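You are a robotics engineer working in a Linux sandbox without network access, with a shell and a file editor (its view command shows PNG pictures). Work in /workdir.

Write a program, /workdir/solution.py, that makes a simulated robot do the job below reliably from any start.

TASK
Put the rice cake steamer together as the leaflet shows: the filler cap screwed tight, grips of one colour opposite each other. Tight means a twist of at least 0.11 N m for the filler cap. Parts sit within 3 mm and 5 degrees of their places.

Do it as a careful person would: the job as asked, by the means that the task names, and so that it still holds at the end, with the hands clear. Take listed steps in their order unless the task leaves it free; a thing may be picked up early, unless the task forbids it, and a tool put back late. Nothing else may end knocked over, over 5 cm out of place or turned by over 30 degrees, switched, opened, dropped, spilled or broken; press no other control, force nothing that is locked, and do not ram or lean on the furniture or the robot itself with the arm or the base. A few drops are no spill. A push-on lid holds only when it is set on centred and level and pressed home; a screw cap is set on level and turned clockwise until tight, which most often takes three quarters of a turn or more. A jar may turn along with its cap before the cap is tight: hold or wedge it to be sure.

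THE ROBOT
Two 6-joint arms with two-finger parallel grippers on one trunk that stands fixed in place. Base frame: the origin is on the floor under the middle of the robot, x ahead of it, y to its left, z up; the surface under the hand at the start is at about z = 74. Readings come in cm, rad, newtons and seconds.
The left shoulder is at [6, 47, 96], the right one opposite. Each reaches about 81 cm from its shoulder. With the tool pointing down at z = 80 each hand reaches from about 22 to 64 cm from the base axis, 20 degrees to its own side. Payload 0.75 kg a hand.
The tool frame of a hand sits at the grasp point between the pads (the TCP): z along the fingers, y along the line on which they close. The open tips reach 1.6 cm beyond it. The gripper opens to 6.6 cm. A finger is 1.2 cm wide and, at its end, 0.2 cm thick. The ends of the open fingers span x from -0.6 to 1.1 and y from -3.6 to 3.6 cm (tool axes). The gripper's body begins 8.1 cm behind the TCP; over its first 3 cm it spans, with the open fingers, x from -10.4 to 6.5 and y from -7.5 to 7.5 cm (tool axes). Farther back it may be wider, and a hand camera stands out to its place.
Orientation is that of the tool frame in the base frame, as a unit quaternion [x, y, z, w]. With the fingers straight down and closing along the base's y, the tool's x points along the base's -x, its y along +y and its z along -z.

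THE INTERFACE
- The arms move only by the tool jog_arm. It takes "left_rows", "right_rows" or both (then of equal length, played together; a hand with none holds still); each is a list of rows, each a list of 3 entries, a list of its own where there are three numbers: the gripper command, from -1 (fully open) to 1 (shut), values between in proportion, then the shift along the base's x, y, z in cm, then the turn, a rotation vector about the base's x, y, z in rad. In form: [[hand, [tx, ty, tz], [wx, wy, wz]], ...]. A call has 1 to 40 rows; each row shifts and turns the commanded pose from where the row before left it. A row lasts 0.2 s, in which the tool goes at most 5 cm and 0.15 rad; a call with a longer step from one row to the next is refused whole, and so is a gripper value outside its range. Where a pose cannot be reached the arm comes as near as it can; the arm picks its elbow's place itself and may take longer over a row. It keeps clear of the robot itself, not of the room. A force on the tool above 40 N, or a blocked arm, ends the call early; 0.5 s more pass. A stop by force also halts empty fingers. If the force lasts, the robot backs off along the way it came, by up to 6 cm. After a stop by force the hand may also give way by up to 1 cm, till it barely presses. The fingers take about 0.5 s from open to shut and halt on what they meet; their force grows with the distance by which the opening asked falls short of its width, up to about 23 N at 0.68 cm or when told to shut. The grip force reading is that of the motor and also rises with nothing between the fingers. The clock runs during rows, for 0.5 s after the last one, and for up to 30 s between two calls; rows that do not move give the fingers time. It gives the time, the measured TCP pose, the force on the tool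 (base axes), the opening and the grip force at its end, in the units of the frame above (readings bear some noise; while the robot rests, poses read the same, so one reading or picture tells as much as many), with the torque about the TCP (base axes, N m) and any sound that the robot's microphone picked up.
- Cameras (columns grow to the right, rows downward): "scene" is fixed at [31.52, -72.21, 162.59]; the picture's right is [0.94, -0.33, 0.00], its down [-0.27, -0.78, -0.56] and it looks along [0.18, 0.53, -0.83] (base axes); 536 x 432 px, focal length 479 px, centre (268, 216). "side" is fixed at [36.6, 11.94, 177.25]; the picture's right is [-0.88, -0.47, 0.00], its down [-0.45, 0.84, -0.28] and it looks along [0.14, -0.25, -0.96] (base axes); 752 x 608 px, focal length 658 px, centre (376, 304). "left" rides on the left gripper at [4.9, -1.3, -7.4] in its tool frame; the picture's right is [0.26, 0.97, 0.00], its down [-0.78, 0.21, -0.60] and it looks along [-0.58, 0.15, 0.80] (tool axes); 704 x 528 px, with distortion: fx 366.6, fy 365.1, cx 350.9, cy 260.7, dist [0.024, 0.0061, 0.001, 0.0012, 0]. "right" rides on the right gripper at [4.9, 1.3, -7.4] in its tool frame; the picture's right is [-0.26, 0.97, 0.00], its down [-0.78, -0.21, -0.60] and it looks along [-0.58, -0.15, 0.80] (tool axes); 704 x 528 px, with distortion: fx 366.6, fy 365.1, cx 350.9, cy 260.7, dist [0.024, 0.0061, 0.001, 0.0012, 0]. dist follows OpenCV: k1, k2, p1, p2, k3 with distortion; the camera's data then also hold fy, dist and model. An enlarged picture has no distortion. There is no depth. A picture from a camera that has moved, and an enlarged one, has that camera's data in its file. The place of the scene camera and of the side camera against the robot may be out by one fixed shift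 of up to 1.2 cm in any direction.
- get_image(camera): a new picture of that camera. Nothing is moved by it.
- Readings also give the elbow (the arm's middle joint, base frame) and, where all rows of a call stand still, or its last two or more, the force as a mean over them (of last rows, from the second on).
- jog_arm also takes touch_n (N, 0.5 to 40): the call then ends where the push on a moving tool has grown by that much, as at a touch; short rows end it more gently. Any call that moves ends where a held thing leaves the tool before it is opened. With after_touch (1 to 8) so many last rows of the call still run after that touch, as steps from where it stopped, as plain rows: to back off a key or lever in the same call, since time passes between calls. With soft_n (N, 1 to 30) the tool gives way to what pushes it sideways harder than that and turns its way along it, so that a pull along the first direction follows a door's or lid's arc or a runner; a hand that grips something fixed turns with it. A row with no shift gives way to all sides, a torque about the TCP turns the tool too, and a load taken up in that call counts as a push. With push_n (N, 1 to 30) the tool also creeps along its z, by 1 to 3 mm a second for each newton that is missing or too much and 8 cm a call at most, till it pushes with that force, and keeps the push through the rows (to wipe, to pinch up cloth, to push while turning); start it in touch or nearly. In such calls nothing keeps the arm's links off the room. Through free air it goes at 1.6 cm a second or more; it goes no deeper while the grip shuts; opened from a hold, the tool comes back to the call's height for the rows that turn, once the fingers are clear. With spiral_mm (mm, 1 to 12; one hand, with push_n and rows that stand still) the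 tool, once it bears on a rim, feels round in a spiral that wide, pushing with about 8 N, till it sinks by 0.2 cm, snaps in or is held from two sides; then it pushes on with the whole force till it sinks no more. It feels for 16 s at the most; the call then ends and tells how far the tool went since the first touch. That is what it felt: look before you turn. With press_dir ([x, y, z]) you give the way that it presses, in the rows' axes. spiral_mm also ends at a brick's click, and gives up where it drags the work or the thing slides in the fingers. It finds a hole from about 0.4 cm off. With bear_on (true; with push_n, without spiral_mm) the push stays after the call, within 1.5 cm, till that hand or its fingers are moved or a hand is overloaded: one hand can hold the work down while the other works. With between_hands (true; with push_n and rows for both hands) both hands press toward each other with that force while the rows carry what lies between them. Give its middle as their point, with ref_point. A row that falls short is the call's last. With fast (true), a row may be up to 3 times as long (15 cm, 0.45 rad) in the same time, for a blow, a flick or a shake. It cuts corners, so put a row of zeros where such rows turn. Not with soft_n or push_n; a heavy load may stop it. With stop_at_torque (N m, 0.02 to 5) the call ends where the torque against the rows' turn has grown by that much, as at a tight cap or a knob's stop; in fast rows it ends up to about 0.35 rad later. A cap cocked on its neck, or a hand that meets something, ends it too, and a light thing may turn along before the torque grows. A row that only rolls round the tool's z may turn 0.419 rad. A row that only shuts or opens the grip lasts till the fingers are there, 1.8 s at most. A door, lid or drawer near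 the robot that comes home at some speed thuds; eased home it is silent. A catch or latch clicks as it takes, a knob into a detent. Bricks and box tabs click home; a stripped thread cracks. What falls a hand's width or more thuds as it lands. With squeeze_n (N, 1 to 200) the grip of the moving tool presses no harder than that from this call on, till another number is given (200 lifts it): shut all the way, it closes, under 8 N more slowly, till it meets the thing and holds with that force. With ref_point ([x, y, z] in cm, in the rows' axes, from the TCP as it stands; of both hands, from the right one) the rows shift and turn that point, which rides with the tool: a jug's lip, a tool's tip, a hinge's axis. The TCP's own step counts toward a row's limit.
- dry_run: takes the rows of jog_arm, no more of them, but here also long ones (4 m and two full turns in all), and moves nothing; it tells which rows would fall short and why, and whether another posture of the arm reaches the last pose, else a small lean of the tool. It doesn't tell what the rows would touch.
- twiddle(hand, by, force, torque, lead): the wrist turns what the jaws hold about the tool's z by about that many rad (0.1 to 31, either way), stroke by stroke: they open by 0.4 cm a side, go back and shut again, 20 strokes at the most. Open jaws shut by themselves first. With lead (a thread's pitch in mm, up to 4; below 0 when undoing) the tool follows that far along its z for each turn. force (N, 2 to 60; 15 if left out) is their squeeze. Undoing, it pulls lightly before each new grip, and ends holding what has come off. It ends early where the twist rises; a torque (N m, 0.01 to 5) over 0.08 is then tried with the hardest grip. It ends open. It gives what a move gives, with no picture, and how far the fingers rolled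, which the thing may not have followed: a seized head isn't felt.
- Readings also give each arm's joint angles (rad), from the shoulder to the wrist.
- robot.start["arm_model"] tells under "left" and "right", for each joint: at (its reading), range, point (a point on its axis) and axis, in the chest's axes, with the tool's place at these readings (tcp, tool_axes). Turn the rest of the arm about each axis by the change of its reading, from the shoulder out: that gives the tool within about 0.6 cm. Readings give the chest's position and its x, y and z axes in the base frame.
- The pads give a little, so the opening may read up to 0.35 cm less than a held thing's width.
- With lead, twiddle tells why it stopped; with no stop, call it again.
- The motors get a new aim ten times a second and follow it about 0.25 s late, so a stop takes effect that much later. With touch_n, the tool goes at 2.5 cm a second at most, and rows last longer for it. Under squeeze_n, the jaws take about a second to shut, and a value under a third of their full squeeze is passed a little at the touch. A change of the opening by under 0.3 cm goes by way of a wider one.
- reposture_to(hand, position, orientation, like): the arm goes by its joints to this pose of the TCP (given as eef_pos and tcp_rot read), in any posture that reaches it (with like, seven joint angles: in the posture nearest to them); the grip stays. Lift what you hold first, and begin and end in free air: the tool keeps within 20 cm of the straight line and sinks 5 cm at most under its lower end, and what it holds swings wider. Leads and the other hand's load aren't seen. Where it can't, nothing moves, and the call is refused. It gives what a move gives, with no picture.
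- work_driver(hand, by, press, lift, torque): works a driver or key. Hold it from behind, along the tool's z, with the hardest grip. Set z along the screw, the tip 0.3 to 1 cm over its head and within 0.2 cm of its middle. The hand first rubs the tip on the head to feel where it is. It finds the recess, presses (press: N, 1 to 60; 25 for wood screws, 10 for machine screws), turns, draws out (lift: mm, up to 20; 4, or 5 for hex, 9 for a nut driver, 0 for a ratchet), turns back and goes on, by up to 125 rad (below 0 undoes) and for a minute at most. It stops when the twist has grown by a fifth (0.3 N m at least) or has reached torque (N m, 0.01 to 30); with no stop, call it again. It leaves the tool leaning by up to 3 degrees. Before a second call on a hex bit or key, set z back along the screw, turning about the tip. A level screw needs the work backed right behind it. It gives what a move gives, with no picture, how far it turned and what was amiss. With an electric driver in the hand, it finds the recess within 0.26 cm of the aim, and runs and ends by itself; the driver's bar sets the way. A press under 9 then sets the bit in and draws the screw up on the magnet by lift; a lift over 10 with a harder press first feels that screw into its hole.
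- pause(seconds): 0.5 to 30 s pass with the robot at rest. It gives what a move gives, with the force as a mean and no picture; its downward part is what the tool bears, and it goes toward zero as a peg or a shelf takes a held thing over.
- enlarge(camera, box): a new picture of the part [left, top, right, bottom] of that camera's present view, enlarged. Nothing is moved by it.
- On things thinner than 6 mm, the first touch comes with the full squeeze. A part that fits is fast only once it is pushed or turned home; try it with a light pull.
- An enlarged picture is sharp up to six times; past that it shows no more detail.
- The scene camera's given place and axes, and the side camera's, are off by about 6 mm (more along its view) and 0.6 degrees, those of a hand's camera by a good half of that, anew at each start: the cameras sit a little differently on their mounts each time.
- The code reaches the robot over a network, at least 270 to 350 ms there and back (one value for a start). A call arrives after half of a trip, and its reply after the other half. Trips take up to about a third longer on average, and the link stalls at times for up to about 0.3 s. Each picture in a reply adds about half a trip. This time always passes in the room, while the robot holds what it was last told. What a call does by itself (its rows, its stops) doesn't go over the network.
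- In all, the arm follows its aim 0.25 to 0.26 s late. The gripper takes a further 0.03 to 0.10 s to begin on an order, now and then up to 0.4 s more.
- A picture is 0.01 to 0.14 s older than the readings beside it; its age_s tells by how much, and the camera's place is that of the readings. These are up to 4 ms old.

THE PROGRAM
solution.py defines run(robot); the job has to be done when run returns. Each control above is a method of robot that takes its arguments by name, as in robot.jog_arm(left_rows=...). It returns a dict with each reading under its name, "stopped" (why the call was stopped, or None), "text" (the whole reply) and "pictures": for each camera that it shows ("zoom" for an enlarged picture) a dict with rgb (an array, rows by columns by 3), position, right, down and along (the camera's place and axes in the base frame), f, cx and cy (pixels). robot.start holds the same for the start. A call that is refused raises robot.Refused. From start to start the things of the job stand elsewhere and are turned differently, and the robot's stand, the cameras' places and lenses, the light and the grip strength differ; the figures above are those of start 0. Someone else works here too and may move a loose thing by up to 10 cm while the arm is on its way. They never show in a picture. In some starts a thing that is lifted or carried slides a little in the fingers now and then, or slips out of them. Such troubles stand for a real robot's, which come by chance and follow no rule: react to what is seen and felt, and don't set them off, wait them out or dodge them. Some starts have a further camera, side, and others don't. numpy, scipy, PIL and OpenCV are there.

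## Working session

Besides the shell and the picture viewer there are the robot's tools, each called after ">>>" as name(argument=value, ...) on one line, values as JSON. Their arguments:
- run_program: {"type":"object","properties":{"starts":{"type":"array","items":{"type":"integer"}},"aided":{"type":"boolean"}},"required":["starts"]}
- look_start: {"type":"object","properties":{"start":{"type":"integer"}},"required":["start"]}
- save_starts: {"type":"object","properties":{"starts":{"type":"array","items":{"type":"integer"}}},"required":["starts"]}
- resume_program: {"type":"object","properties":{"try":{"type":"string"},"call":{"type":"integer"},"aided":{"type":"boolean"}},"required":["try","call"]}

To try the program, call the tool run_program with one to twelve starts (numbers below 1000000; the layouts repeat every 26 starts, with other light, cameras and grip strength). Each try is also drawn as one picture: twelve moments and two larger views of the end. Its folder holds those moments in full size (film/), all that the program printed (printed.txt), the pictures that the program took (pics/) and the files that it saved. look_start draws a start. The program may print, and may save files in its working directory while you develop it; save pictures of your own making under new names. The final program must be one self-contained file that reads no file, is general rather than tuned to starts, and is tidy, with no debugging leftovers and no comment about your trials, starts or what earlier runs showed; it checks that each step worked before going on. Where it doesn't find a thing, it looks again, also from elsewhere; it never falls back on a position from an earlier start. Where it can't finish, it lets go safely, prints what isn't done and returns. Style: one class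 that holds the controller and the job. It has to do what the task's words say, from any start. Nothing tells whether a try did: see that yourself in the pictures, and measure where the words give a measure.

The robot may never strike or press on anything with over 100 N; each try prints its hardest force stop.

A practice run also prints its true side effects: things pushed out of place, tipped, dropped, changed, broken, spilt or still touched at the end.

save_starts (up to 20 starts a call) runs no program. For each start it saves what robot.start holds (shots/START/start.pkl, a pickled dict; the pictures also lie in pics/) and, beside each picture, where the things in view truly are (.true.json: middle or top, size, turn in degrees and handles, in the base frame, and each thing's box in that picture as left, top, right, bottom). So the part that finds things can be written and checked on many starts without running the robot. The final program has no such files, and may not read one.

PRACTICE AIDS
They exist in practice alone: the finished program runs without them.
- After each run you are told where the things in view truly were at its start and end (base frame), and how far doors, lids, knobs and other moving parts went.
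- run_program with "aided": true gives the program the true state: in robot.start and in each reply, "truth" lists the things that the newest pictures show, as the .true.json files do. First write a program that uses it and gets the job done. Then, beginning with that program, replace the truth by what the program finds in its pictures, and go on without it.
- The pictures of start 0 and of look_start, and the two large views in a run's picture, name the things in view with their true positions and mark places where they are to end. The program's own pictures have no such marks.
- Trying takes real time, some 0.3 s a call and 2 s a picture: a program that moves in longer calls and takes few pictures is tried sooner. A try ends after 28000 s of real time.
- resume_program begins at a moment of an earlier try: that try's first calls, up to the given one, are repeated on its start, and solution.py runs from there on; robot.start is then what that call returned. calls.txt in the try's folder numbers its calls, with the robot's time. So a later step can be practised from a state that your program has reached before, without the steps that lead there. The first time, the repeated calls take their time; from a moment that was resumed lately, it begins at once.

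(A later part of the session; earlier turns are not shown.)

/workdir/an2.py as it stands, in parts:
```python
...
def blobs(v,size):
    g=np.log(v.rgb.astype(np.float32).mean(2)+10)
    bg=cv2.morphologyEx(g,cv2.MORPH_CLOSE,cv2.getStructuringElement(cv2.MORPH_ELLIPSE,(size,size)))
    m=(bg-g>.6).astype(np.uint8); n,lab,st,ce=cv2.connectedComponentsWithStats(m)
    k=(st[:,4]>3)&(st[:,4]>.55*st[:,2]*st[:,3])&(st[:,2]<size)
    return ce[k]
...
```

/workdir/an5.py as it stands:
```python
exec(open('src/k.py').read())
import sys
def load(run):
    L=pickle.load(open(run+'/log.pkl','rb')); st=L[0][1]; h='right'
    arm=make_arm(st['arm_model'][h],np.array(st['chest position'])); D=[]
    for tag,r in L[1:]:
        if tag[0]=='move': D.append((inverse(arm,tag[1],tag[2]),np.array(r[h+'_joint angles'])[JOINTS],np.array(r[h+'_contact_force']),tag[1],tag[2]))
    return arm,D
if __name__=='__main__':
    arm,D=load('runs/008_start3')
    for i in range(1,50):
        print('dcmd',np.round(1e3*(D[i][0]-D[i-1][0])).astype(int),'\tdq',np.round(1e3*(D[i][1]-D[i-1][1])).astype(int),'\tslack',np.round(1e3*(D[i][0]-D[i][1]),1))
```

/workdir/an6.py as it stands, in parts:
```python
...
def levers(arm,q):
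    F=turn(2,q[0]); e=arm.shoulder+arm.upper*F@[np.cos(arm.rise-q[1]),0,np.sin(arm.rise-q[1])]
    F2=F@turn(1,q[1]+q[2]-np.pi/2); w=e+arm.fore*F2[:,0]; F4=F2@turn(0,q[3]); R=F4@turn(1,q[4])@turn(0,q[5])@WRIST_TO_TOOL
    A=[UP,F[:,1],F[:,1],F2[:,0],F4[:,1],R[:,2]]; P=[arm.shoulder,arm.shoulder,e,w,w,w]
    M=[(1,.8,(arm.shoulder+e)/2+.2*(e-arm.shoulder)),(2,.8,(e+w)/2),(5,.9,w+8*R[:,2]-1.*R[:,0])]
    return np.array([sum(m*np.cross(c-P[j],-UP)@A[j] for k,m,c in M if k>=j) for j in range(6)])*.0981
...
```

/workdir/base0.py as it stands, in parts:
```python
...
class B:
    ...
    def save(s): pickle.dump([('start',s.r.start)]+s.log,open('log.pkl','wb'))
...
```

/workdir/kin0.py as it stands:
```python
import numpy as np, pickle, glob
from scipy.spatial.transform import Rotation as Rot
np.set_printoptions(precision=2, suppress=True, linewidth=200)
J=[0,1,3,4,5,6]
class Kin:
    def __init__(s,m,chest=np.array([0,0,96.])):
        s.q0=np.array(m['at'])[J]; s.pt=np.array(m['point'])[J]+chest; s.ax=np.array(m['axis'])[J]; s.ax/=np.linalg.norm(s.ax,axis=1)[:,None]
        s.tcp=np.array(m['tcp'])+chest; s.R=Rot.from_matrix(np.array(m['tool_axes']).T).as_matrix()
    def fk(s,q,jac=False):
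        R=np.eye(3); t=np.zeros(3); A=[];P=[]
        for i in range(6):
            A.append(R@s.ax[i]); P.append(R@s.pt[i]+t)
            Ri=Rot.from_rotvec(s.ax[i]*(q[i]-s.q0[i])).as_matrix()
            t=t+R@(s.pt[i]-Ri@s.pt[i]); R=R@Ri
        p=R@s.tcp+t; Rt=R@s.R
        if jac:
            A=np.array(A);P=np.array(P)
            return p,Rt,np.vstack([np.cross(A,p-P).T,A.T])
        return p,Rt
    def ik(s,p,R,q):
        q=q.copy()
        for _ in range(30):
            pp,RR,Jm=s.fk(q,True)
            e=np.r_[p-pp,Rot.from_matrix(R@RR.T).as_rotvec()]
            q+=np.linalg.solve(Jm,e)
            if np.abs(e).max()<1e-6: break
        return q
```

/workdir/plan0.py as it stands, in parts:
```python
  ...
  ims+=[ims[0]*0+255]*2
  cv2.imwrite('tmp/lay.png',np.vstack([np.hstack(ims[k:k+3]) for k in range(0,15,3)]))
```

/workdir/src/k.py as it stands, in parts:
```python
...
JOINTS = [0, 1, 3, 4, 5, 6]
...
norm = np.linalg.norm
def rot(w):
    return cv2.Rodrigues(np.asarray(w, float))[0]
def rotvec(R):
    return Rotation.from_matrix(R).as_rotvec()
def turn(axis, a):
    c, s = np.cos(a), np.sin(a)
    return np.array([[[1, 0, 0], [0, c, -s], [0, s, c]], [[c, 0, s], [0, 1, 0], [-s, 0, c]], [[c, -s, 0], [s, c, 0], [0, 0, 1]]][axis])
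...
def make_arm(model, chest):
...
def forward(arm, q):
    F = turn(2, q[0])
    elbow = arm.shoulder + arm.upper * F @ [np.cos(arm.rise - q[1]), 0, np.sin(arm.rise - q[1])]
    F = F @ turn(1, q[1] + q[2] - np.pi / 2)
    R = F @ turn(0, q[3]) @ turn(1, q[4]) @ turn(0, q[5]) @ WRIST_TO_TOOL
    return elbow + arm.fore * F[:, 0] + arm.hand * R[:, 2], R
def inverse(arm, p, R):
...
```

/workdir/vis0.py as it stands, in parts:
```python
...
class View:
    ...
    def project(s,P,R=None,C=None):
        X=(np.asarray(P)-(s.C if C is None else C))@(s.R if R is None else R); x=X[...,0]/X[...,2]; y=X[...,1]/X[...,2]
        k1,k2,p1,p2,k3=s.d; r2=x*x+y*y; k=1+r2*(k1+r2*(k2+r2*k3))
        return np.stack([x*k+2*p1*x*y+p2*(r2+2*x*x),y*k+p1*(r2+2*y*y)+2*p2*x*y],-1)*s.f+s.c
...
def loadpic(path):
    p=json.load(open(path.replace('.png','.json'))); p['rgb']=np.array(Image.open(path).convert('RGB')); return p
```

```bash
cd /workdir; cat > an7.py <<'E'
exec(open('src/k.py').read())
def campose(c): return np.array(c['position']),Rotation.from_matrix(np.array([c['right'],c['down'],c['along']]).T).as_matrix()
for run in('008_start3','008_start9'):
    L=pickle.load(open('runs/'+run+'/log.pkl','rb')); st=L[0][1]; h='right'
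    arm=make_arm(st['arm_model'][h],np.array(st['chest position'])); q=np.array(st[h+'_joint angles'])[JOINTS]
    p,R=forward(arm,q); C,Rc=campose(st['pictures'][h]); cp=R.T@(C-p); cR=R.T@Rc; print(cp)
    for tag,r in L[1:]:
        if tag[0]!='pic':
            q0=q; q=np.array(r[h+'_joint angles'])[JOINTS]
            if tag[0]=='pause': print('pause',1e3*(q-q0))
        else:
            C,Rc=campose(r['pictures'][h]); R=Rc@cR.T; print(np.round(1e3*(inverse(arm,C-R@cp,R)-q),1),'\t',np.round(1e3*(q-q0)).astype(int))
print(r['text'] if 'text' in r else '')
E
python an7.py
```

```text
[ 4.94  1.35 -7.36]
[ 1.4  2.1 -6.1  2.5  5.3  0.5] 	 [  -37   270  -216    44  -202 -1081]
pause [0. 0. 0. 2. 2. 0.]
[ 1.2  2.9 -7.7  0.6  3.7  0.5] 	 [0 0 0 2 2 0]
[ 1.1  2.6 -5.9  2.1  3.9  0.7] 	 [  0  21  40   0 -68  -5]
[ 1.7  1.9 -5.9  2.   4.7 -0.3] 	 [-2  0  0  1 -7 -1]
[ 0.7  2.1 -7.1  1.4  3.9  0.4] 	 [ 98 -35 -83 -43 316 522]
[ 1.1  0.2 -3.1  0.5 -0.6 -1.1] 	 [ -49 -168  337   18 -333  644]
[-0.   0.1 -2.5  1.5  1.8 -1.7] 	 [  0  -1  52   0 -76  -1]
[ 0.7  0.8 -4.5  1.8  0.9 -0.7] 	 [ 2  0  0 -2  1  5]
[ 1.8  3.6 -5.9  1.2  3.6 -0.7] 	 [  -19    40  -220   -34   201 -1172]
[ 0.6  1.7 -5.6  1.7  0.9  1.4] 	 [ -75   71 -154   47   60  328]
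[ 0.5  2.5 -5.6  2.1  4.1 -0.4] 	 [  0  14  47   0 -74   2]
[ 1.5  2.2 -6.5  1.5  4.   0.1] 	 [-54  26 -37   9  15 -56]
[ 0.4  1.  -4.   0.4  0.3 -2.3] 	 [ 136    0  -10  -39  178 1098]
[ 0.6  1.9 -2.4 -1.1 -1.2 -5.4] 	 [ -27    0  -24   -3 -133  -71]
[ 0.9  1.6 -3.   0.7 -0.8 -1.2] 	 [  0  16  35  -2 -69  -4]
[ 0.1 -0.7 -2.7  0.7  0.4 -1. ] 	 [  0   0   0   0 -11   0]
[ 0.1 -0.5 -1.   3.3  0.6 -2.6] 	 [ -80 -333  499  141 -492 -490]
[ 0.4 -2.7  2.3 -1.7 -1.7 -0.7] 	 [  42  395 -835 -143  931 1407]
[-0.1 -2.   3.2 -1.7 -2.3 -1.5] 	 [  0  19  39   0 -65   2]
[-1.1 -2.9  2.6 -1.3 -2.7 -0.3] 	 [  0   3  18   0 -26   0]
[-1.4 -2.1 -0.6  1.8  0.2 -1.4] 	 [ -89 -422  588  -30 -649 -869]
[ 1.4  3.2 -6.9  2.5  3.7 -1.3] 	 [  93  428 -852   -7  932 -558]
[-0.6  2.2 -5.2  2.   2.1  0.2] 	 [  2  14  45   0 -63  -4]
[ 0.1  2.3 -5.2  2.1  2.3 -0. ] 	 [  0 -14  35   0 -21   0]
[ 0.5  0.9 -3.7  1.4  2.8 -0. ] 	 [ -58 -108  173   30 -405 -230]
[ 1.6  2.3 -6.8  0.5  4.1  0.3] 	 [  13    2 -223  -45  585 -230]
[ 1.8  3.1 -6.4  2.3  3.8 -0.3] 	 [  0   7  36  -2 -61   0]
[ 1.3  2.1 -4.4  2.   1.8 -0.1] 	 [ 0  0 -2  0  4  0]
[ 1.3  2.7 -7.1  1.5  2.9 -0.4] 	 [ 91  19 -40  -5  10 728]
[ 4.94  1.3  -7.4 ]
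[ 2.5  0.1  0.5 -1.   1.4  0. ] 	 [ -65  137 -114   38 -184 -415]
pause [ 0.  2. -1.  0.  0.  0.]
[ 2.1 -1.5  0.2 -0.9  1.  -0.2] 	 [ 0  2 -1  0  0  0]
[ 2.   0.3  1.   0.3 -0.7 -0.5] 	 [  0   9  56   0 -76  -5]
[ 1.7 -0.4 -0.9 -1.7  0.6  0.9] 	 [  0  12   0   0 -10   0]
[ 3.5 -1.4  0.7 -2.1  0.7  1.3] 	 [112   2 -42 -33 216 -75]
[ 1.  -2.5  1.1 -1.1  0.4 -0.1] 	 [-103 -244  367   44 -651  415]
[ 0.9 -3.3  1.   0.1  0.8  1.7] 	 [  0   0  52   1 -75  -2]
[ 1.3 -1.5  0.1 -1.3  0.6  0.2] 	 [ 0  5 -2  0 -5  0]
[ 1.8 -1.3  2.1 -1.  -0.   1.6] 	 [  61  160 -550  -49  748 -504]
[ 3.  -1.7  2.1 -2.6 -2.2  2.1] 	 [-112 -115  319   88 -375  -17]
[ 2.5 -1.5  1.  -2.2  0.9  0.7] 	 [  0   0  42   5 -72  -5]
[ 2.4 -1.7 -1.  -0.7  0.7  1.7] 	 [  0  61 -68   0   4   0]
[ 1.8 -0.8 -1.3 -1.   1.1  2.6] 	 [  73 -276  290 -136 -169  410]
[ 2.  -0.6  0.5 -0.9  1.3  0.7] 	 [ 117  267 -636   -5  714  -54]
[ 2.5 -0.3  1.2 -0.9 -0.7  0.1] 	 [  0   9  56   0 -71   0]
[ 2.  -1.5 -0.5  0.1  1.   1.8] 	 [13  2  4 -4 -9 12]
[ 2.5  0.1  1.3 -1.7  0.2  1.6] 	 [ -79   -2   33   35 -220 -150]
[ 1.9 -2.4 -0.1 -3.7  1.9  4.2] 	 [  61 -197  336  -42 -273  -63]
[ 2.  -0.8 -0.1 -3.7  0.8  3.5] 	 [  0  -2  40   0 -73  -5]
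[ 1.7 -2.1 -1.1 -3.8  1.1  2.9] 	 [  4   1  33   0 -21   2]
[ 0.3 -0.1 -1.2 -0.1  0.4  1.2] 	 [ -33  177 -505  -25  810  570]
[ 3.7 -2.4  2.7 -2.3 -2.3  3.1] 	 [   44  -103   136     7  -148 -1111]
[ 4.  -1.5  4.4 -2.1 -2.1  1.1] 	 [  0  -2  58   0 -74   0]
[ 3.3 -2.2  3.1 -2.  -1.7  2.9] 	 [-5  0  1  0 -3 -6]
[ 2.  -1.9  0.6 -0.7  1.3  0.8] 	 [  36 -197  379 -166 -529 1281]
[-0.  -1.6  1.7  0.5 -1.4 -1.9] 	 [ -49  335 -893  114 1035  818]
[-0.4 -2.9  5.3  0.7 -4.  -2.6] 	 [  0   2  69   0 -76   2]
[-1.  -2.4  3.   1.3 -3.5 -1. ] 	 [-10   0 -15   0  21 -13]
[ 0.7 -2.5  1.7  0.6  0.1 -2. ] 	 [  82  -99  366   54 -579 -488]
time_s: 138.3
left_eef_pos: [37.97, 17.66, 100.47]
left_tcp_rot: [0.0, 1.0, 0.003, -0.007]
left_contact_force: [-0.2, -0.6, 0.1]
left_torque: [-0.04, 0.03, 0.01]
left_opening: 6.59
left_gripper_force: 0.0
left_joint angles: [0.74, 0.274, 0.0, 1.391, 0.005, 1.492, 0.738]
left_elbow: [16.2, 37.71, 123.31]
right_eef_pos: [59.06, -31.22, 89.75]
right_tcp_rot: [0.053, 0.986, 0.072, 0.141]
right_contact_force: [1.4, -0.3, -3.9]
right_torque: [0.08, -0.13, -0.02]
right_opening: 6.59
right_gripper_force: 0.1
right_joint angles: [0.272, 0.552, 0.0, 1.349, 0.058, 0.927, 0.351]
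right_elbow: [25.99, -41.4, 118.41]
right joints allow a turn about the tool's z of: [2.618, -3.316]
chest position: [-0.01, -0.0, 95.99]
chest axes: [[1.0, 0.0, 0.0], [0.0, 1.0, 0.0], [0.0, 0.0, 1.0]]
```

```bash
cd /workdir; cat > an7.py <<'E'
exec(open('src/k.py').read())
def campose(c): return np.array(c['position']),Rotation.from_matrix(np.array([c['right'],c['down'],c['along']]).T).as_matrix()
for run in('008_start3','008_start9'):
    L=pickle.load(open('runs/'+run+'/log.pkl','rb')); st=L[0][1]; h='right'; arm=make_arm(st['arm_model'][h],np.array(st['chest position']))
    for tag,r in [(('s',),st),(('pic',),st)]+L[1:]:
        if tag[0]!='pic': p=np.array(r[h+'_eef_pos']); R=Rotation.from_quat(r[h+'_tcp_rot']).as_matrix(); q=np.array(r[h+'_joint angles'])[JOINTS]
        else:
            C,Rc=campose(r['pictures'][h]); pj,Rj=forward(arm,q); print(R.T@(C-p),np.round(1e3*rotvec(R.T@Rc),1),Rj.T@(C-pj),pj-p,np.round(1e3*rotvec(R.T@Rj),1),q[5])
E
python an7.py
```

```text
[ 4.89  1.37 -7.42] [-447.2 -582.6 1757.8] [ 4.94  1.35 -7.36] [0.06 0.03 0.06] [-0.1 -0.4 -2.1] 0.869
[ 4.79  1.33 -7.43] [-449.3 -583.7 1758.6] [ 4.82  1.34 -7.41] [0.02 0.03 0.03] [ 1.8 -0.9 -0.9] -1.091
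[ 4.76  1.34 -7.43] [-446.6 -582.7 1758.6] [ 4.82  1.28 -7.42] [-0.05  0.07  0.  ] [-0.5  1.2 -0.4] -1.091
[ 4.8   1.33 -7.4 ] [-448.8 -583.1 1758.3] [ 4.83  1.32 -7.38] [-0.01  0.04  0.02] [ 0.8 -0.2 -1.8] -1.096
[ 4.78  1.31 -7.41] [-447.6 -580.6 1758.7] [ 4.81  1.33 -7.41] [ 0.02  0.01 -0.01] [-0.1  2.  -0.4] -1.101
[ 4.84  1.36 -7.42] [-448.4 -581.9 1758. ] [ 4.85  1.35 -7.46] [-0.01  0.02 -0.04] [-0.7  0.8 -1.9] -0.579
[ 4.86  1.41 -7.41] [-447.8 -582.4 1759.5] [ 4.86  1.41 -7.41] [-0.02 -0.01 -0.02] [-0.1  2.8  1.4] 0.094
[ 4.87  1.34 -7.42] [-447.6 -582.  1759.7] [ 4.9   1.37 -7.42] [ 0.03 -0.03  0.  ] [0.1 0.1 0.4] 0.093
[ 4.85  1.38 -7.44] [-446.6 -581.9 1759.5] [ 4.84  1.41 -7.43] [-0.02 -0.05 -0.01] [ 1.3  2.9 -0. ] 0.113
[ 4.81  1.3  -7.39] [-448.3 -582.3 1758.4] [ 4.82  1.31 -7.35] [0.02 0.01 0.05] [ 0.7 -0.4  0.3] -1.059
[ 4.81  1.34 -7.43] [-449.4 -583.7 1760. ] [ 4.83  1.32 -7.41] [-0.03  0.03  0.01] [-2.   0.8 -1.1] -0.74
[ 4.8   1.34 -7.4 ] [-447.8 -580.1 1759.4] [ 4.85  1.34 -7.39] [0.02 0.04 0.01] [-0.2  1.2 -1.1] -0.738
[ 4.81  1.33 -7.41] [-449.4 -581.3 1757.5] [ 4.81  1.35 -7.42] [ 0.01 -0.01 -0.01] [-0.9  0.1 -1.9] -0.787
[ 4.87  1.32 -7.43] [-447.7 -582.5 1758. ] [ 4.89  1.38 -7.42] [-0.   -0.07  0.01] [0.7 1.8 0.8] 0.311
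[ 4.86  1.35 -7.41] [-451.6 -583.1 1753.9] [ 4.89  1.35 -7.32] [0.03 0.   0.11] [-1.3 -1.8  0.5] 0.248
[ 4.85  1.4  -7.43] [-445.3 -583.6 1759.8] [ 4.88  1.41 -7.35] [ 0.01 -0.04  0.07] [2.2 2.3 2. ] 0.244
[ 4.88  1.38 -7.44] [-448.9 -582.  1758.7] [ 4.87  1.38 -7.45] [-0.01  0.01 -0.02] [-0.3  1.4 -0.8] 0.272
[ 4.9   1.4  -7.42] [-449.2 -583.2 1760. ] [ 4.9   1.37 -7.39] [-0.03  0.02  0.03] [ 0.1 -0.7 -0.2] -0.218
[ 4.94  1.29 -7.41] [-449.9 -582.1 1758.7] [ 4.95  1.31 -7.41] [ 0.   -0.01 -0.01] [-0.8  0.4 -0.3] 1.201
[ 4.95  1.29 -7.38] [-450.4 -581.8 1758.3] [ 4.94  1.29 -7.36] [0.   0.01 0.02] [-2.  -0.2 -0.4] 1.203
[ 4.93  1.29 -7.38] [-447.3 -582.6 1757.6] [ 4.88  1.31 -7.42] [-0.05  0.03 -0.04] [ 2.3  1.7 -2.8] 1.244
[ 4.89  1.33 -7.45] [-448.4 -583.2 1757.7] [ 4.88  1.32 -7.45] [-0.01  0.02 -0.  ] [ 0.9  0.6 -3.4] 0.375
[ 4.84  1.39 -7.42] [-448.8 -581.9 1757.5] [ 4.85  1.41 -7.4 ] [ 0.02 -0.03  0.02] [ 1.1 -0.4 -0. ] -0.286
[ 4.85  1.36 -7.39] [-447.2 -581.7 1758.8] [ 4.88  1.33 -7.4 ] [-0.    0.04 -0.01] [ 0.7  1.6 -2.4] -0.29
[ 4.86  1.37 -7.44] [-447.4 -582.5 1759.1] [ 4.86  1.36 -7.4 ] [-0.01  0.01  0.04] [ 1.2  0.7 -1.2] -0.29
[ 4.81  1.36 -7.42] [-449.  -580.9 1759.5] [ 4.87  1.36 -7.4 ] [0.02 0.05 0.03] [-1.4 -0.  -1.3] -0.52
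[ 4.76  1.37 -7.46] [-446.8 -582.3 1758. ] [ 4.82  1.34 -7.45] [0.   0.07 0.01] [-0.2  0.7 -0.6] -0.794
[ 4.79  1.35 -7.43] [-447.5 -582.3 1758.5] [ 4.8   1.36 -7.39] [ 0.02 -0.01  0.03] [1.3 0.8 0.1] -0.794
[ 4.79  1.36 -7.39] [-447.3 -582.4 1758.7] [ 4.83  1.35 -7.38] [0.01 0.03 0.01] [ 0.4  1.3 -0.4] -0.787
[ 4.81  1.38 -7.44] [-449.1 -581.9 1758.7] [ 4.83  1.42 -7.43] [ 0.03 -0.02  0.01] [-0.4  0.2 -0.2] -0.059
[ 4.96  1.3  -7.43] [-450.9 -582.6 1760.3] [ 4.94  1.3  -7.4 ] [-0.02  0.03  0.03] [-2.4  0.3 -2. ] 0.724
[ 4.93  1.39 -7.43] [-448.2 -587.1 1758.5] [ 4.92  1.4  -7.39] [ 0.02 -0.03  0.06] [ 2.6 -2.5  0.6] -0.424
[ 4.93  1.39 -7.43] [-447.6 -586.5 1758.9] [ 4.92  1.39 -7.47] [ 0.   -0.02 -0.03] [1.6 0.3 0.7] -0.424
[ 4.93  1.38 -7.39] [-447.7 -583.9 1758.6] [ 4.91  1.39 -7.35] [-0.02 -0.04  0.03] [ 1.4  1.3 -0.5] -0.429
[ 4.9   1.38 -7.44] [-448.9 -585.1 1759. ] [ 4.9   1.35 -7.44] [-0.02  0.03 -0.  ] [-0.9  0.3 -0.9] -0.431
[ 4.89  1.42 -7.43] [-447.3 -583.7 1757.7] [ 4.89  1.44 -7.45] [-0.    0.   -0.03] [-0.8  1.  -1.3] -0.506
[ 4.97  1.34 -7.49] [-449.  -584.5 1758. ] [ 4.93  1.33 -7.49] [-0.03  0.   -0.03] [ 0.1  1.4 -1.5] -0.089
[ 4.97  1.34 -7.48] [-450.5 -583.8 1758.2] [ 4.91  1.35 -7.53] [-0.03  0.   -0.08] [-0.3  1.4 -4.4] -0.091
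[ 4.93  1.35 -7.48] [-449.5 -584.8 1758.5] [ 4.92  1.35 -7.46] [-0.02  0.    0.  ] [ 0.1  0.6 -0.8] -0.061
[ 4.91  1.41 -7.43] [-449.3 -584.4 1759.1] [ 4.93  1.38 -7.41] [-0.02  0.04  0.02] [-0.2 -0.7 -2.1] -0.565
[ 4.94  1.4  -7.44] [-446.7 -584.2 1758.6] [ 4.9   1.4  -7.42] [-0.05 -0.04 -0.01] [-0.6  2.8 -0.4] -0.588
[ 4.91  1.33 -7.46] [-448.3 -582.2 1758.7] [ 4.91  1.39 -7.45] [ 0.02 -0.04  0.  ] [-1.1  1.2 -0.2] -0.593
[ 4.88  1.36 -7.45] [-450.2 -584.4 1758.5] [ 4.83  1.38 -7.49] [-0.02 -0.03 -0.06] [-1.   1.4 -1.8] -0.604
[ 4.92  1.37 -7.47] [-449.4 -584.6 1759.9] [ 4.88  1.36 -7.46] [-0.05 -0.01 -0.02] [-0.3  1.2 -1.9] -0.194
[ 4.92  1.37 -7.44] [-449.  -583.9 1759. ] [ 4.94  1.39 -7.42] [0.02 0.   0.02] [-0.4 -0.5 -1.1] -0.323
[ 4.95  1.38 -7.4 ] [-449.5 -585.2 1759.4] [ 4.92  1.41 -7.39] [-0.01 -0.04  0.01] [-0.2 -0.5  0.8] -0.323
[ 4.92  1.39 -7.42] [-450.  -585.1 1759.2] [ 4.9   1.4  -7.49] [-0.   -0.01 -0.07] [-0.   0.6 -1.9] -0.318
[ 4.92  1.39 -7.43] [-447.5 -584.  1758.9] [ 4.93  1.41 -7.37] [ 0.   -0.02  0.07] [ 0.8 -0.  -0.9] -0.468
[ 4.89  1.39 -7.47] [-448.7 -585.  1758.5] [ 4.88  1.34 -7.51] [-0.04  0.05 -0.06] [-0.7  0.2 -2.3] -0.524
[ 4.89  1.38 -7.45] [-448.4 -584.2 1758.5] [ 4.89  1.35 -7.44] [-0.03  0.03 -0.01] [-0.5  0.6 -1.7] -0.529
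[ 4.88  1.35 -7.49] [-447.6 -584.4 1759.7] [ 4.85  1.3  -7.5 ] [-0.06  0.02 -0.05] [-1.7  2.3  0.1] -0.621
[ 4.94  1.36 -7.44] [-447.5 -584.7 1758.9] [ 4.93  1.31 -7.43] [-0.04  0.04 -0.  ] [ 0.9  2.2 -3.1] -0.051
[ 4.82  1.39 -7.44] [-448.7 -584.3 1758.1] [ 4.81  1.38 -7.44] [-0.03  0.   -0.01] [-1.9 -0.  -2. ] -1.155
[ 4.87  1.41 -7.41] [-448.2 -583.9 1757.2] [ 4.82  1.42 -7.36] [-0.   -0.05  0.05] [ 1.  -0.3 -0.6] -1.155
[ 4.86  1.39 -7.43] [-448.2 -585.  1757.4] [ 4.83  1.39 -7.43] [-0.01 -0.03  0.  ] [ 0.1 -0.3 -2.4] -1.168
[ 4.93  1.34 -7.49] [-449.4 -583.2 1759.4] [ 4.94  1.37 -7.48] [ 0.   -0.02  0.  ] [-0.6  1.1 -1. ] 0.113
[ 4.95  1.27 -7.44] [-448.4 -583.1 1760.4] [ 4.96  1.28 -7.43] [-0.01 -0.    0.  ] [0.4 2.  0.4] 0.883
[ 4.96  1.25 -7.43] [-449.4 -582.  1760.4] [ 4.96  1.24 -7.39] [-0.01  0.02  0.03] [-0.3  2.   0.1] 0.885
[ 4.96  1.23 -7.42] [-449.9 -583.2 1758.8] [ 4.92  1.26 -7.44] [-0.05  0.   -0.02] [ 2.1  1.5 -3.2] 0.86
[ 4.95  1.3  -7.48] [-449.8 -584.8 1759.8] [ 4.97  1.32 -7.49] [ 0.02 -0.04 -0.01] [0.6 0.2 0.6] 0.372
```

```bash
cd /workdir; cat > an8.py <<'E'
exec(open('src/k.py').read())
from vis0 import View
from an2 import blobs
from an5 import load
exec(open('an6.py').read().split('for run in')[0].split('\n',1)[1])
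out={}
for run in('008_start3','008_start6','008_start9'):
    L=pickle.load(open('runs/'+run+'/log.pkl','rb')); st=L[0][1]; h='right'; arm=make_arm(st['arm_model'][h],np.array(st['chest position']))
    t=[t for t in st['truth'] if t['name']=='splash guard'][0]; a0=np.radians(t['yaw'])
    M0=np.vstack([[[r_*np.cos(a0+2*np.pi*i/N),r_*np.sin(a0+2*np.pi*i/N),.42] for i in range(N)] for r_,N in((2.8,8),(5,16),(7.2,24))]); M=M0+[t['centre'][0],t['centre'][1],74]
    O=[]; q=None; dirs=np.zeros(6)
    for tag,r in L[1:]:
        if tag[0]!='pic':
            p=np.array(r[h+'_eef_pos']); R=Rotation.from_quat(r[h+'_tcp_rot']).as_matrix(); q0=q; q=inverse(arm,p,R)
            if q0 is not None: dirs=np.clip(dirs+(q-q0)/.004,-1,1)
            continue
        v=View(r['pictures'][h]); B=blobs(v,21); uv=v.project(M); tree=cKDTree(B)
        sh=(B[None]-uv[:,None]).reshape(-1,2); sh=sh[norm(sh,axis=1)<70]
        sc=np.exp(-(tree.query(uv[None]+sh[:,None])[0]/4)**2/2).sum(1); d=sh[sc.argmax()]
        x=np.zeros(6); pr=lambda x:v.project(M,rot(x[3:])@v.R,v.C+x[:3]); cur=uv+d
        for th in(6,4,3,2):
            dd,i=tree.query(cur); ok=dd<th
            res=optimize.least_squares(lambda x:np.r_[(pr(x)-B[i])[ok].ravel(),x[:3]*.05],x,loss='soft_l1',f_scale=.5); x=res.x; cur=pr(x)
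        if ok.sum()>=20: O.append(dict(v=v,q=q,dirs=dirs,M=M[ok],uv=B[i][ok],x=x,p=p,R=R,rms=np.sqrt(np.mean(res.fun**2)),tau=levers(arm,q)))
    out[run]=(arm,O,np.r_[t['centre'][:2],74]); print(run,len(O),np.mean([o['rms'] for o in O]))
pickle.dump(out,open('tmp/cal2.pkl','wb'))
E
python an8.py; cat > an9.py <<'E'
exec(open('src/k.py').read())
for run,(arm,O,g) in pickle.load(open('tmp/cal2.pkl','rb')).items():
    cp=np.mean([o['R'].T@(o['v'].C-o['p']) for o in O],0); cR=Rotation.from_matrix([o['R'].T@o['v'].R for o in O]).mean().as_matrix()
    def pose(x,o):
        p,R=forward(arm,o['q']+x[:6]+x[12:18]*o['tau']+x[18:24]*o['dirs']); return R@rot(x[9:12])@cR,p+R@(cp+x[6:9]),p
    def MM(x,o): return (o['M']-g)@turn(2,x[24]).T*x[25+0:26].__add__(1)+g+x[26:29]
    for name,pc,pb in(('off',1e-6,1e-6),('comp',1,1e-6),('comp+back',1,.01)):
        pri=np.r_[[.1]*6,[.3]*3,[.008]*3,np.array([1e-6,.005,.005,.05,.05,1e-6])*pc,[pb]*6,.02,1e-6,.04,.04,.04]
        f=lambda x:np.concatenate([((o['v'].project(MM(x,o),*pose(x,o)[:2])-o['uv'])*(5/len(o['M']))**.5).ravel()/.5 for o in O]+[x/pri])
        r=optimize.least_squares(f,np.zeros(29),x_scale=pri); x=r.x; E=[]
        for o in O:
            R,C,p=pose(x,o); y=optimize.least_squares(lambda y:(o['v'].project(MM(x,o),rot(y[3:])@R,C+y[:3])-o['uv']).ravel(),np.zeros(6)).x
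            tip=lambda P:C+y[:3]+rot(y[3:])@(P-C)-P
            E.append(np.r_[10*tip(p),10*tip(g),1e3*y[3:]])
        print(run,name,'px %.2f'%np.sqrt(np.mean(np.concatenate([o['v'].project(MM(x,o),*pose(x,o)[:2])-o['uv'] for o in O])**2)),'dq',1e3*x[:6],'cam',x[6:9],1e3*x[9:12],'\n    comp',1e3*x[12:18],'back',1e3*x[18:24],'g',x[24:],'\n    res tcp mm, at guard mm, mrad',np.sqrt(np.mean(np.square(E),0)))
E
python an9.py
```

```text
008_start3 27 0.13126074365188944
008_start6 28 0.13541074330268663
008_start9 23 0.17273736017700003
008_start3 off px 0.44 dq [  2.8   -2.05   3.55  -4.42 -12.32   4.56] cam [ 0.37 -0.11 -0.04] [2.11 1.72 0.76] 
    comp [-0.  0. -0. -0. -0.  0.] back [ 0. -0.  0.  0. -0.  0.] g [-0.01  0.    0.05  0.01 -0.01] 
    res tcp mm, at guard mm, mrad [0.47 0.75 0.23 0.3  0.21 0.23 3.49 2.16 1.31]
008_start3 comp px 0.44 dq [  2.89  -7.98  13.81  -4.58 -12.72   4.47] cam [ 0.33 -0.12 -0.07] [1.69 3.58 0.75] 
    comp [ 0.    0.64 -2.44 -1.75  1.84  0.  ] back [ 0. -0.  0.  0. -0.  0.] g [-0.01 -0.    0.02  0.01  0.01] 
    res tcp mm, at guard mm, mrad [0.55 0.58 0.19 0.28 0.21 0.18 2.65 2.76 1.28]
008_start3 comp+back px 0.38 dq [  2.75  -8.94   8.59  -4.44 -12.34   6.56] cam [ 0.33 -0.1  -0.11] [1.91 2.88 0.71] 
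    comp [ 0.    0.94 -1.27  4.62  2.6   0.  ] back [ 0.3  -0.06  0.59  0.41  0.54  0.84] g [-0.01 -0.    0.02  0.01  0.01] 
    res tcp mm, at guard mm, mrad [0.6  0.6  0.22 0.22 0.21 0.2  2.68 3.05 1.39]
008_start6 off px 0.32 dq [-19.35   2.82  -4.04  53.54  16.92 -17.05] cam [ 0.03 -0.26 -0.27] [-7.14  2.8   0.81] 
    comp [-0. -0. -0.  0.  0. -0.] back [ 0. -0.  0.  0. -0. -0.] g [-0.   -0.   -0.08 -0.02  0.02] 
    res tcp mm, at guard mm, mrad [0.54 1.1  0.32 0.2  0.15 0.25 5.47 2.83 1.49]
008_start6 comp px 0.31 dq [-20.77   6.58  -5.98  55.22  20.81 -17.6 ] cam [ 0.07 -0.21 -0.08] [-5.47  0.65  0.69] 
    comp [-0.   -0.42 -0.75  5.96  7.48 -0.  ] back [ 0. -0.  0.  0. -0. -0.] g [-0.01 -0.   -0.03 -0.01 -0.01] 
    res tcp mm, at guard mm, mrad [0.72 0.85 0.26 0.2  0.13 0.17 4.25 3.71 1.38]
008_start6 comp+back px 0.29 dq [-20.94   3.68  -5.49  55.29  21.65 -17.48] cam [ 0.05 -0.21 -0.02] [-5.31  1.41  0.64] 
    comp [ 0.   -0.28 -0.76  6.12  8.6  -0.  ] back [ 0.13 -0.13 -0.01  0.02 -0.22 -0.51] g [-0.01  0.   -0.04 -0.01 -0.  ] 
    res tcp mm, at guard mm, mrad [0.7  0.91 0.26 0.18 0.13 0.17 4.54 3.47 1.38]
008_start9 off px 0.38 dq [-12.16  -3.73   6.57  32.53  -0.29 -13.85] cam [ 0.16 -0.2  -0.68] [2.75 2.46 0.77] 
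    comp [ 0. -0.  0.  0. -0. -0.] back [ 0. -0.  0. -0. -0.  0.] g [ 0.    0.   -0.   -0.    0.01] 
    res tcp mm, at guard mm, mrad [0.53 1.08 0.4  0.22 0.23 0.32 5.33 2.69 1.77]
008_start9 comp px 0.38 dq [-12.23   1.96  -1.32  32.73   2.08 -13.71] cam [ 0.2  -0.19 -0.72] [3.25 0.27 0.76] 
    comp [ 0.   -0.41  1.39  5.82 -2.29 -0.  ] back [ 0. -0.  0. -0.  0.  0.] g [ 0.    0.   -0.01 -0.   -0.  ] 
    res tcp mm, at guard mm, mrad [0.52 0.94 0.33 0.2  0.22 0.27 4.66 2.62 1.62]
008_start9 comp+back px 0.35 dq [-11.97  -3.1   -0.55  32.21   3.32 -14.89] cam [ 0.16 -0.2  -0.69] [2.67 2.35 0.75] 
    comp [ 0.    0.1   0.96  2.72  0.29 -0.  ] back [ 0.1  -0.25  0.41 -0.17  0.5   0.33] g [ 0.    0.   -0.02 -0.01  0.  ] 
    res tcp mm, at guard mm, mrad [0.45 1.18 0.45 0.18 0.21 0.38 6.07 2.39 1.63]
```

```bash
cd /workdir; cat > plan1.py <<'E'
from vis0 import *
ims=[]; S=3.2
for i in range(13):
    v=View(loadpic(f'shots/{i}/pics/000_side.png'))
    Y,X=np.meshgrid(90-np.arange(int(190*S))/S,110-np.arange(int(90*S))/S)
    uv=v.project(np.stack([X,Y,X*0+74],-1)).astype(np.float32); im=cv2.remap(v.rgb,uv[...,0],uv[...,1],cv2.INTER_LINEAR)
    px=lambda x,y:(int((90-y)*S),int((110-x)*S))
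    for x in(30,40,70,80): cv2.line(im,px(x,90),px(x,-100),(0,255,255),1)
    for sy in(47,-47): cv2.circle(im,px(6,sy),int(74*S),(255,0,255),1); cv2.circle(im,px(6,sy),3,(255,0,255),-1)
    for y in(-47,0,47): cv2.line(im,px(20,y),px(30,y),(0,255,255),1)
    cv2.putText(im,str(i),(5,20),0,.7,(255,255,0),2); ims.append(im)
ims+=[ims[0]*0]*2
Image.fromarray(np.vstack([np.hstack(ims[k:k+3]) for k in range(0,15,3)])).save('tmp/lay.png')
E
python plan1.py
```

```text
(no output)
```

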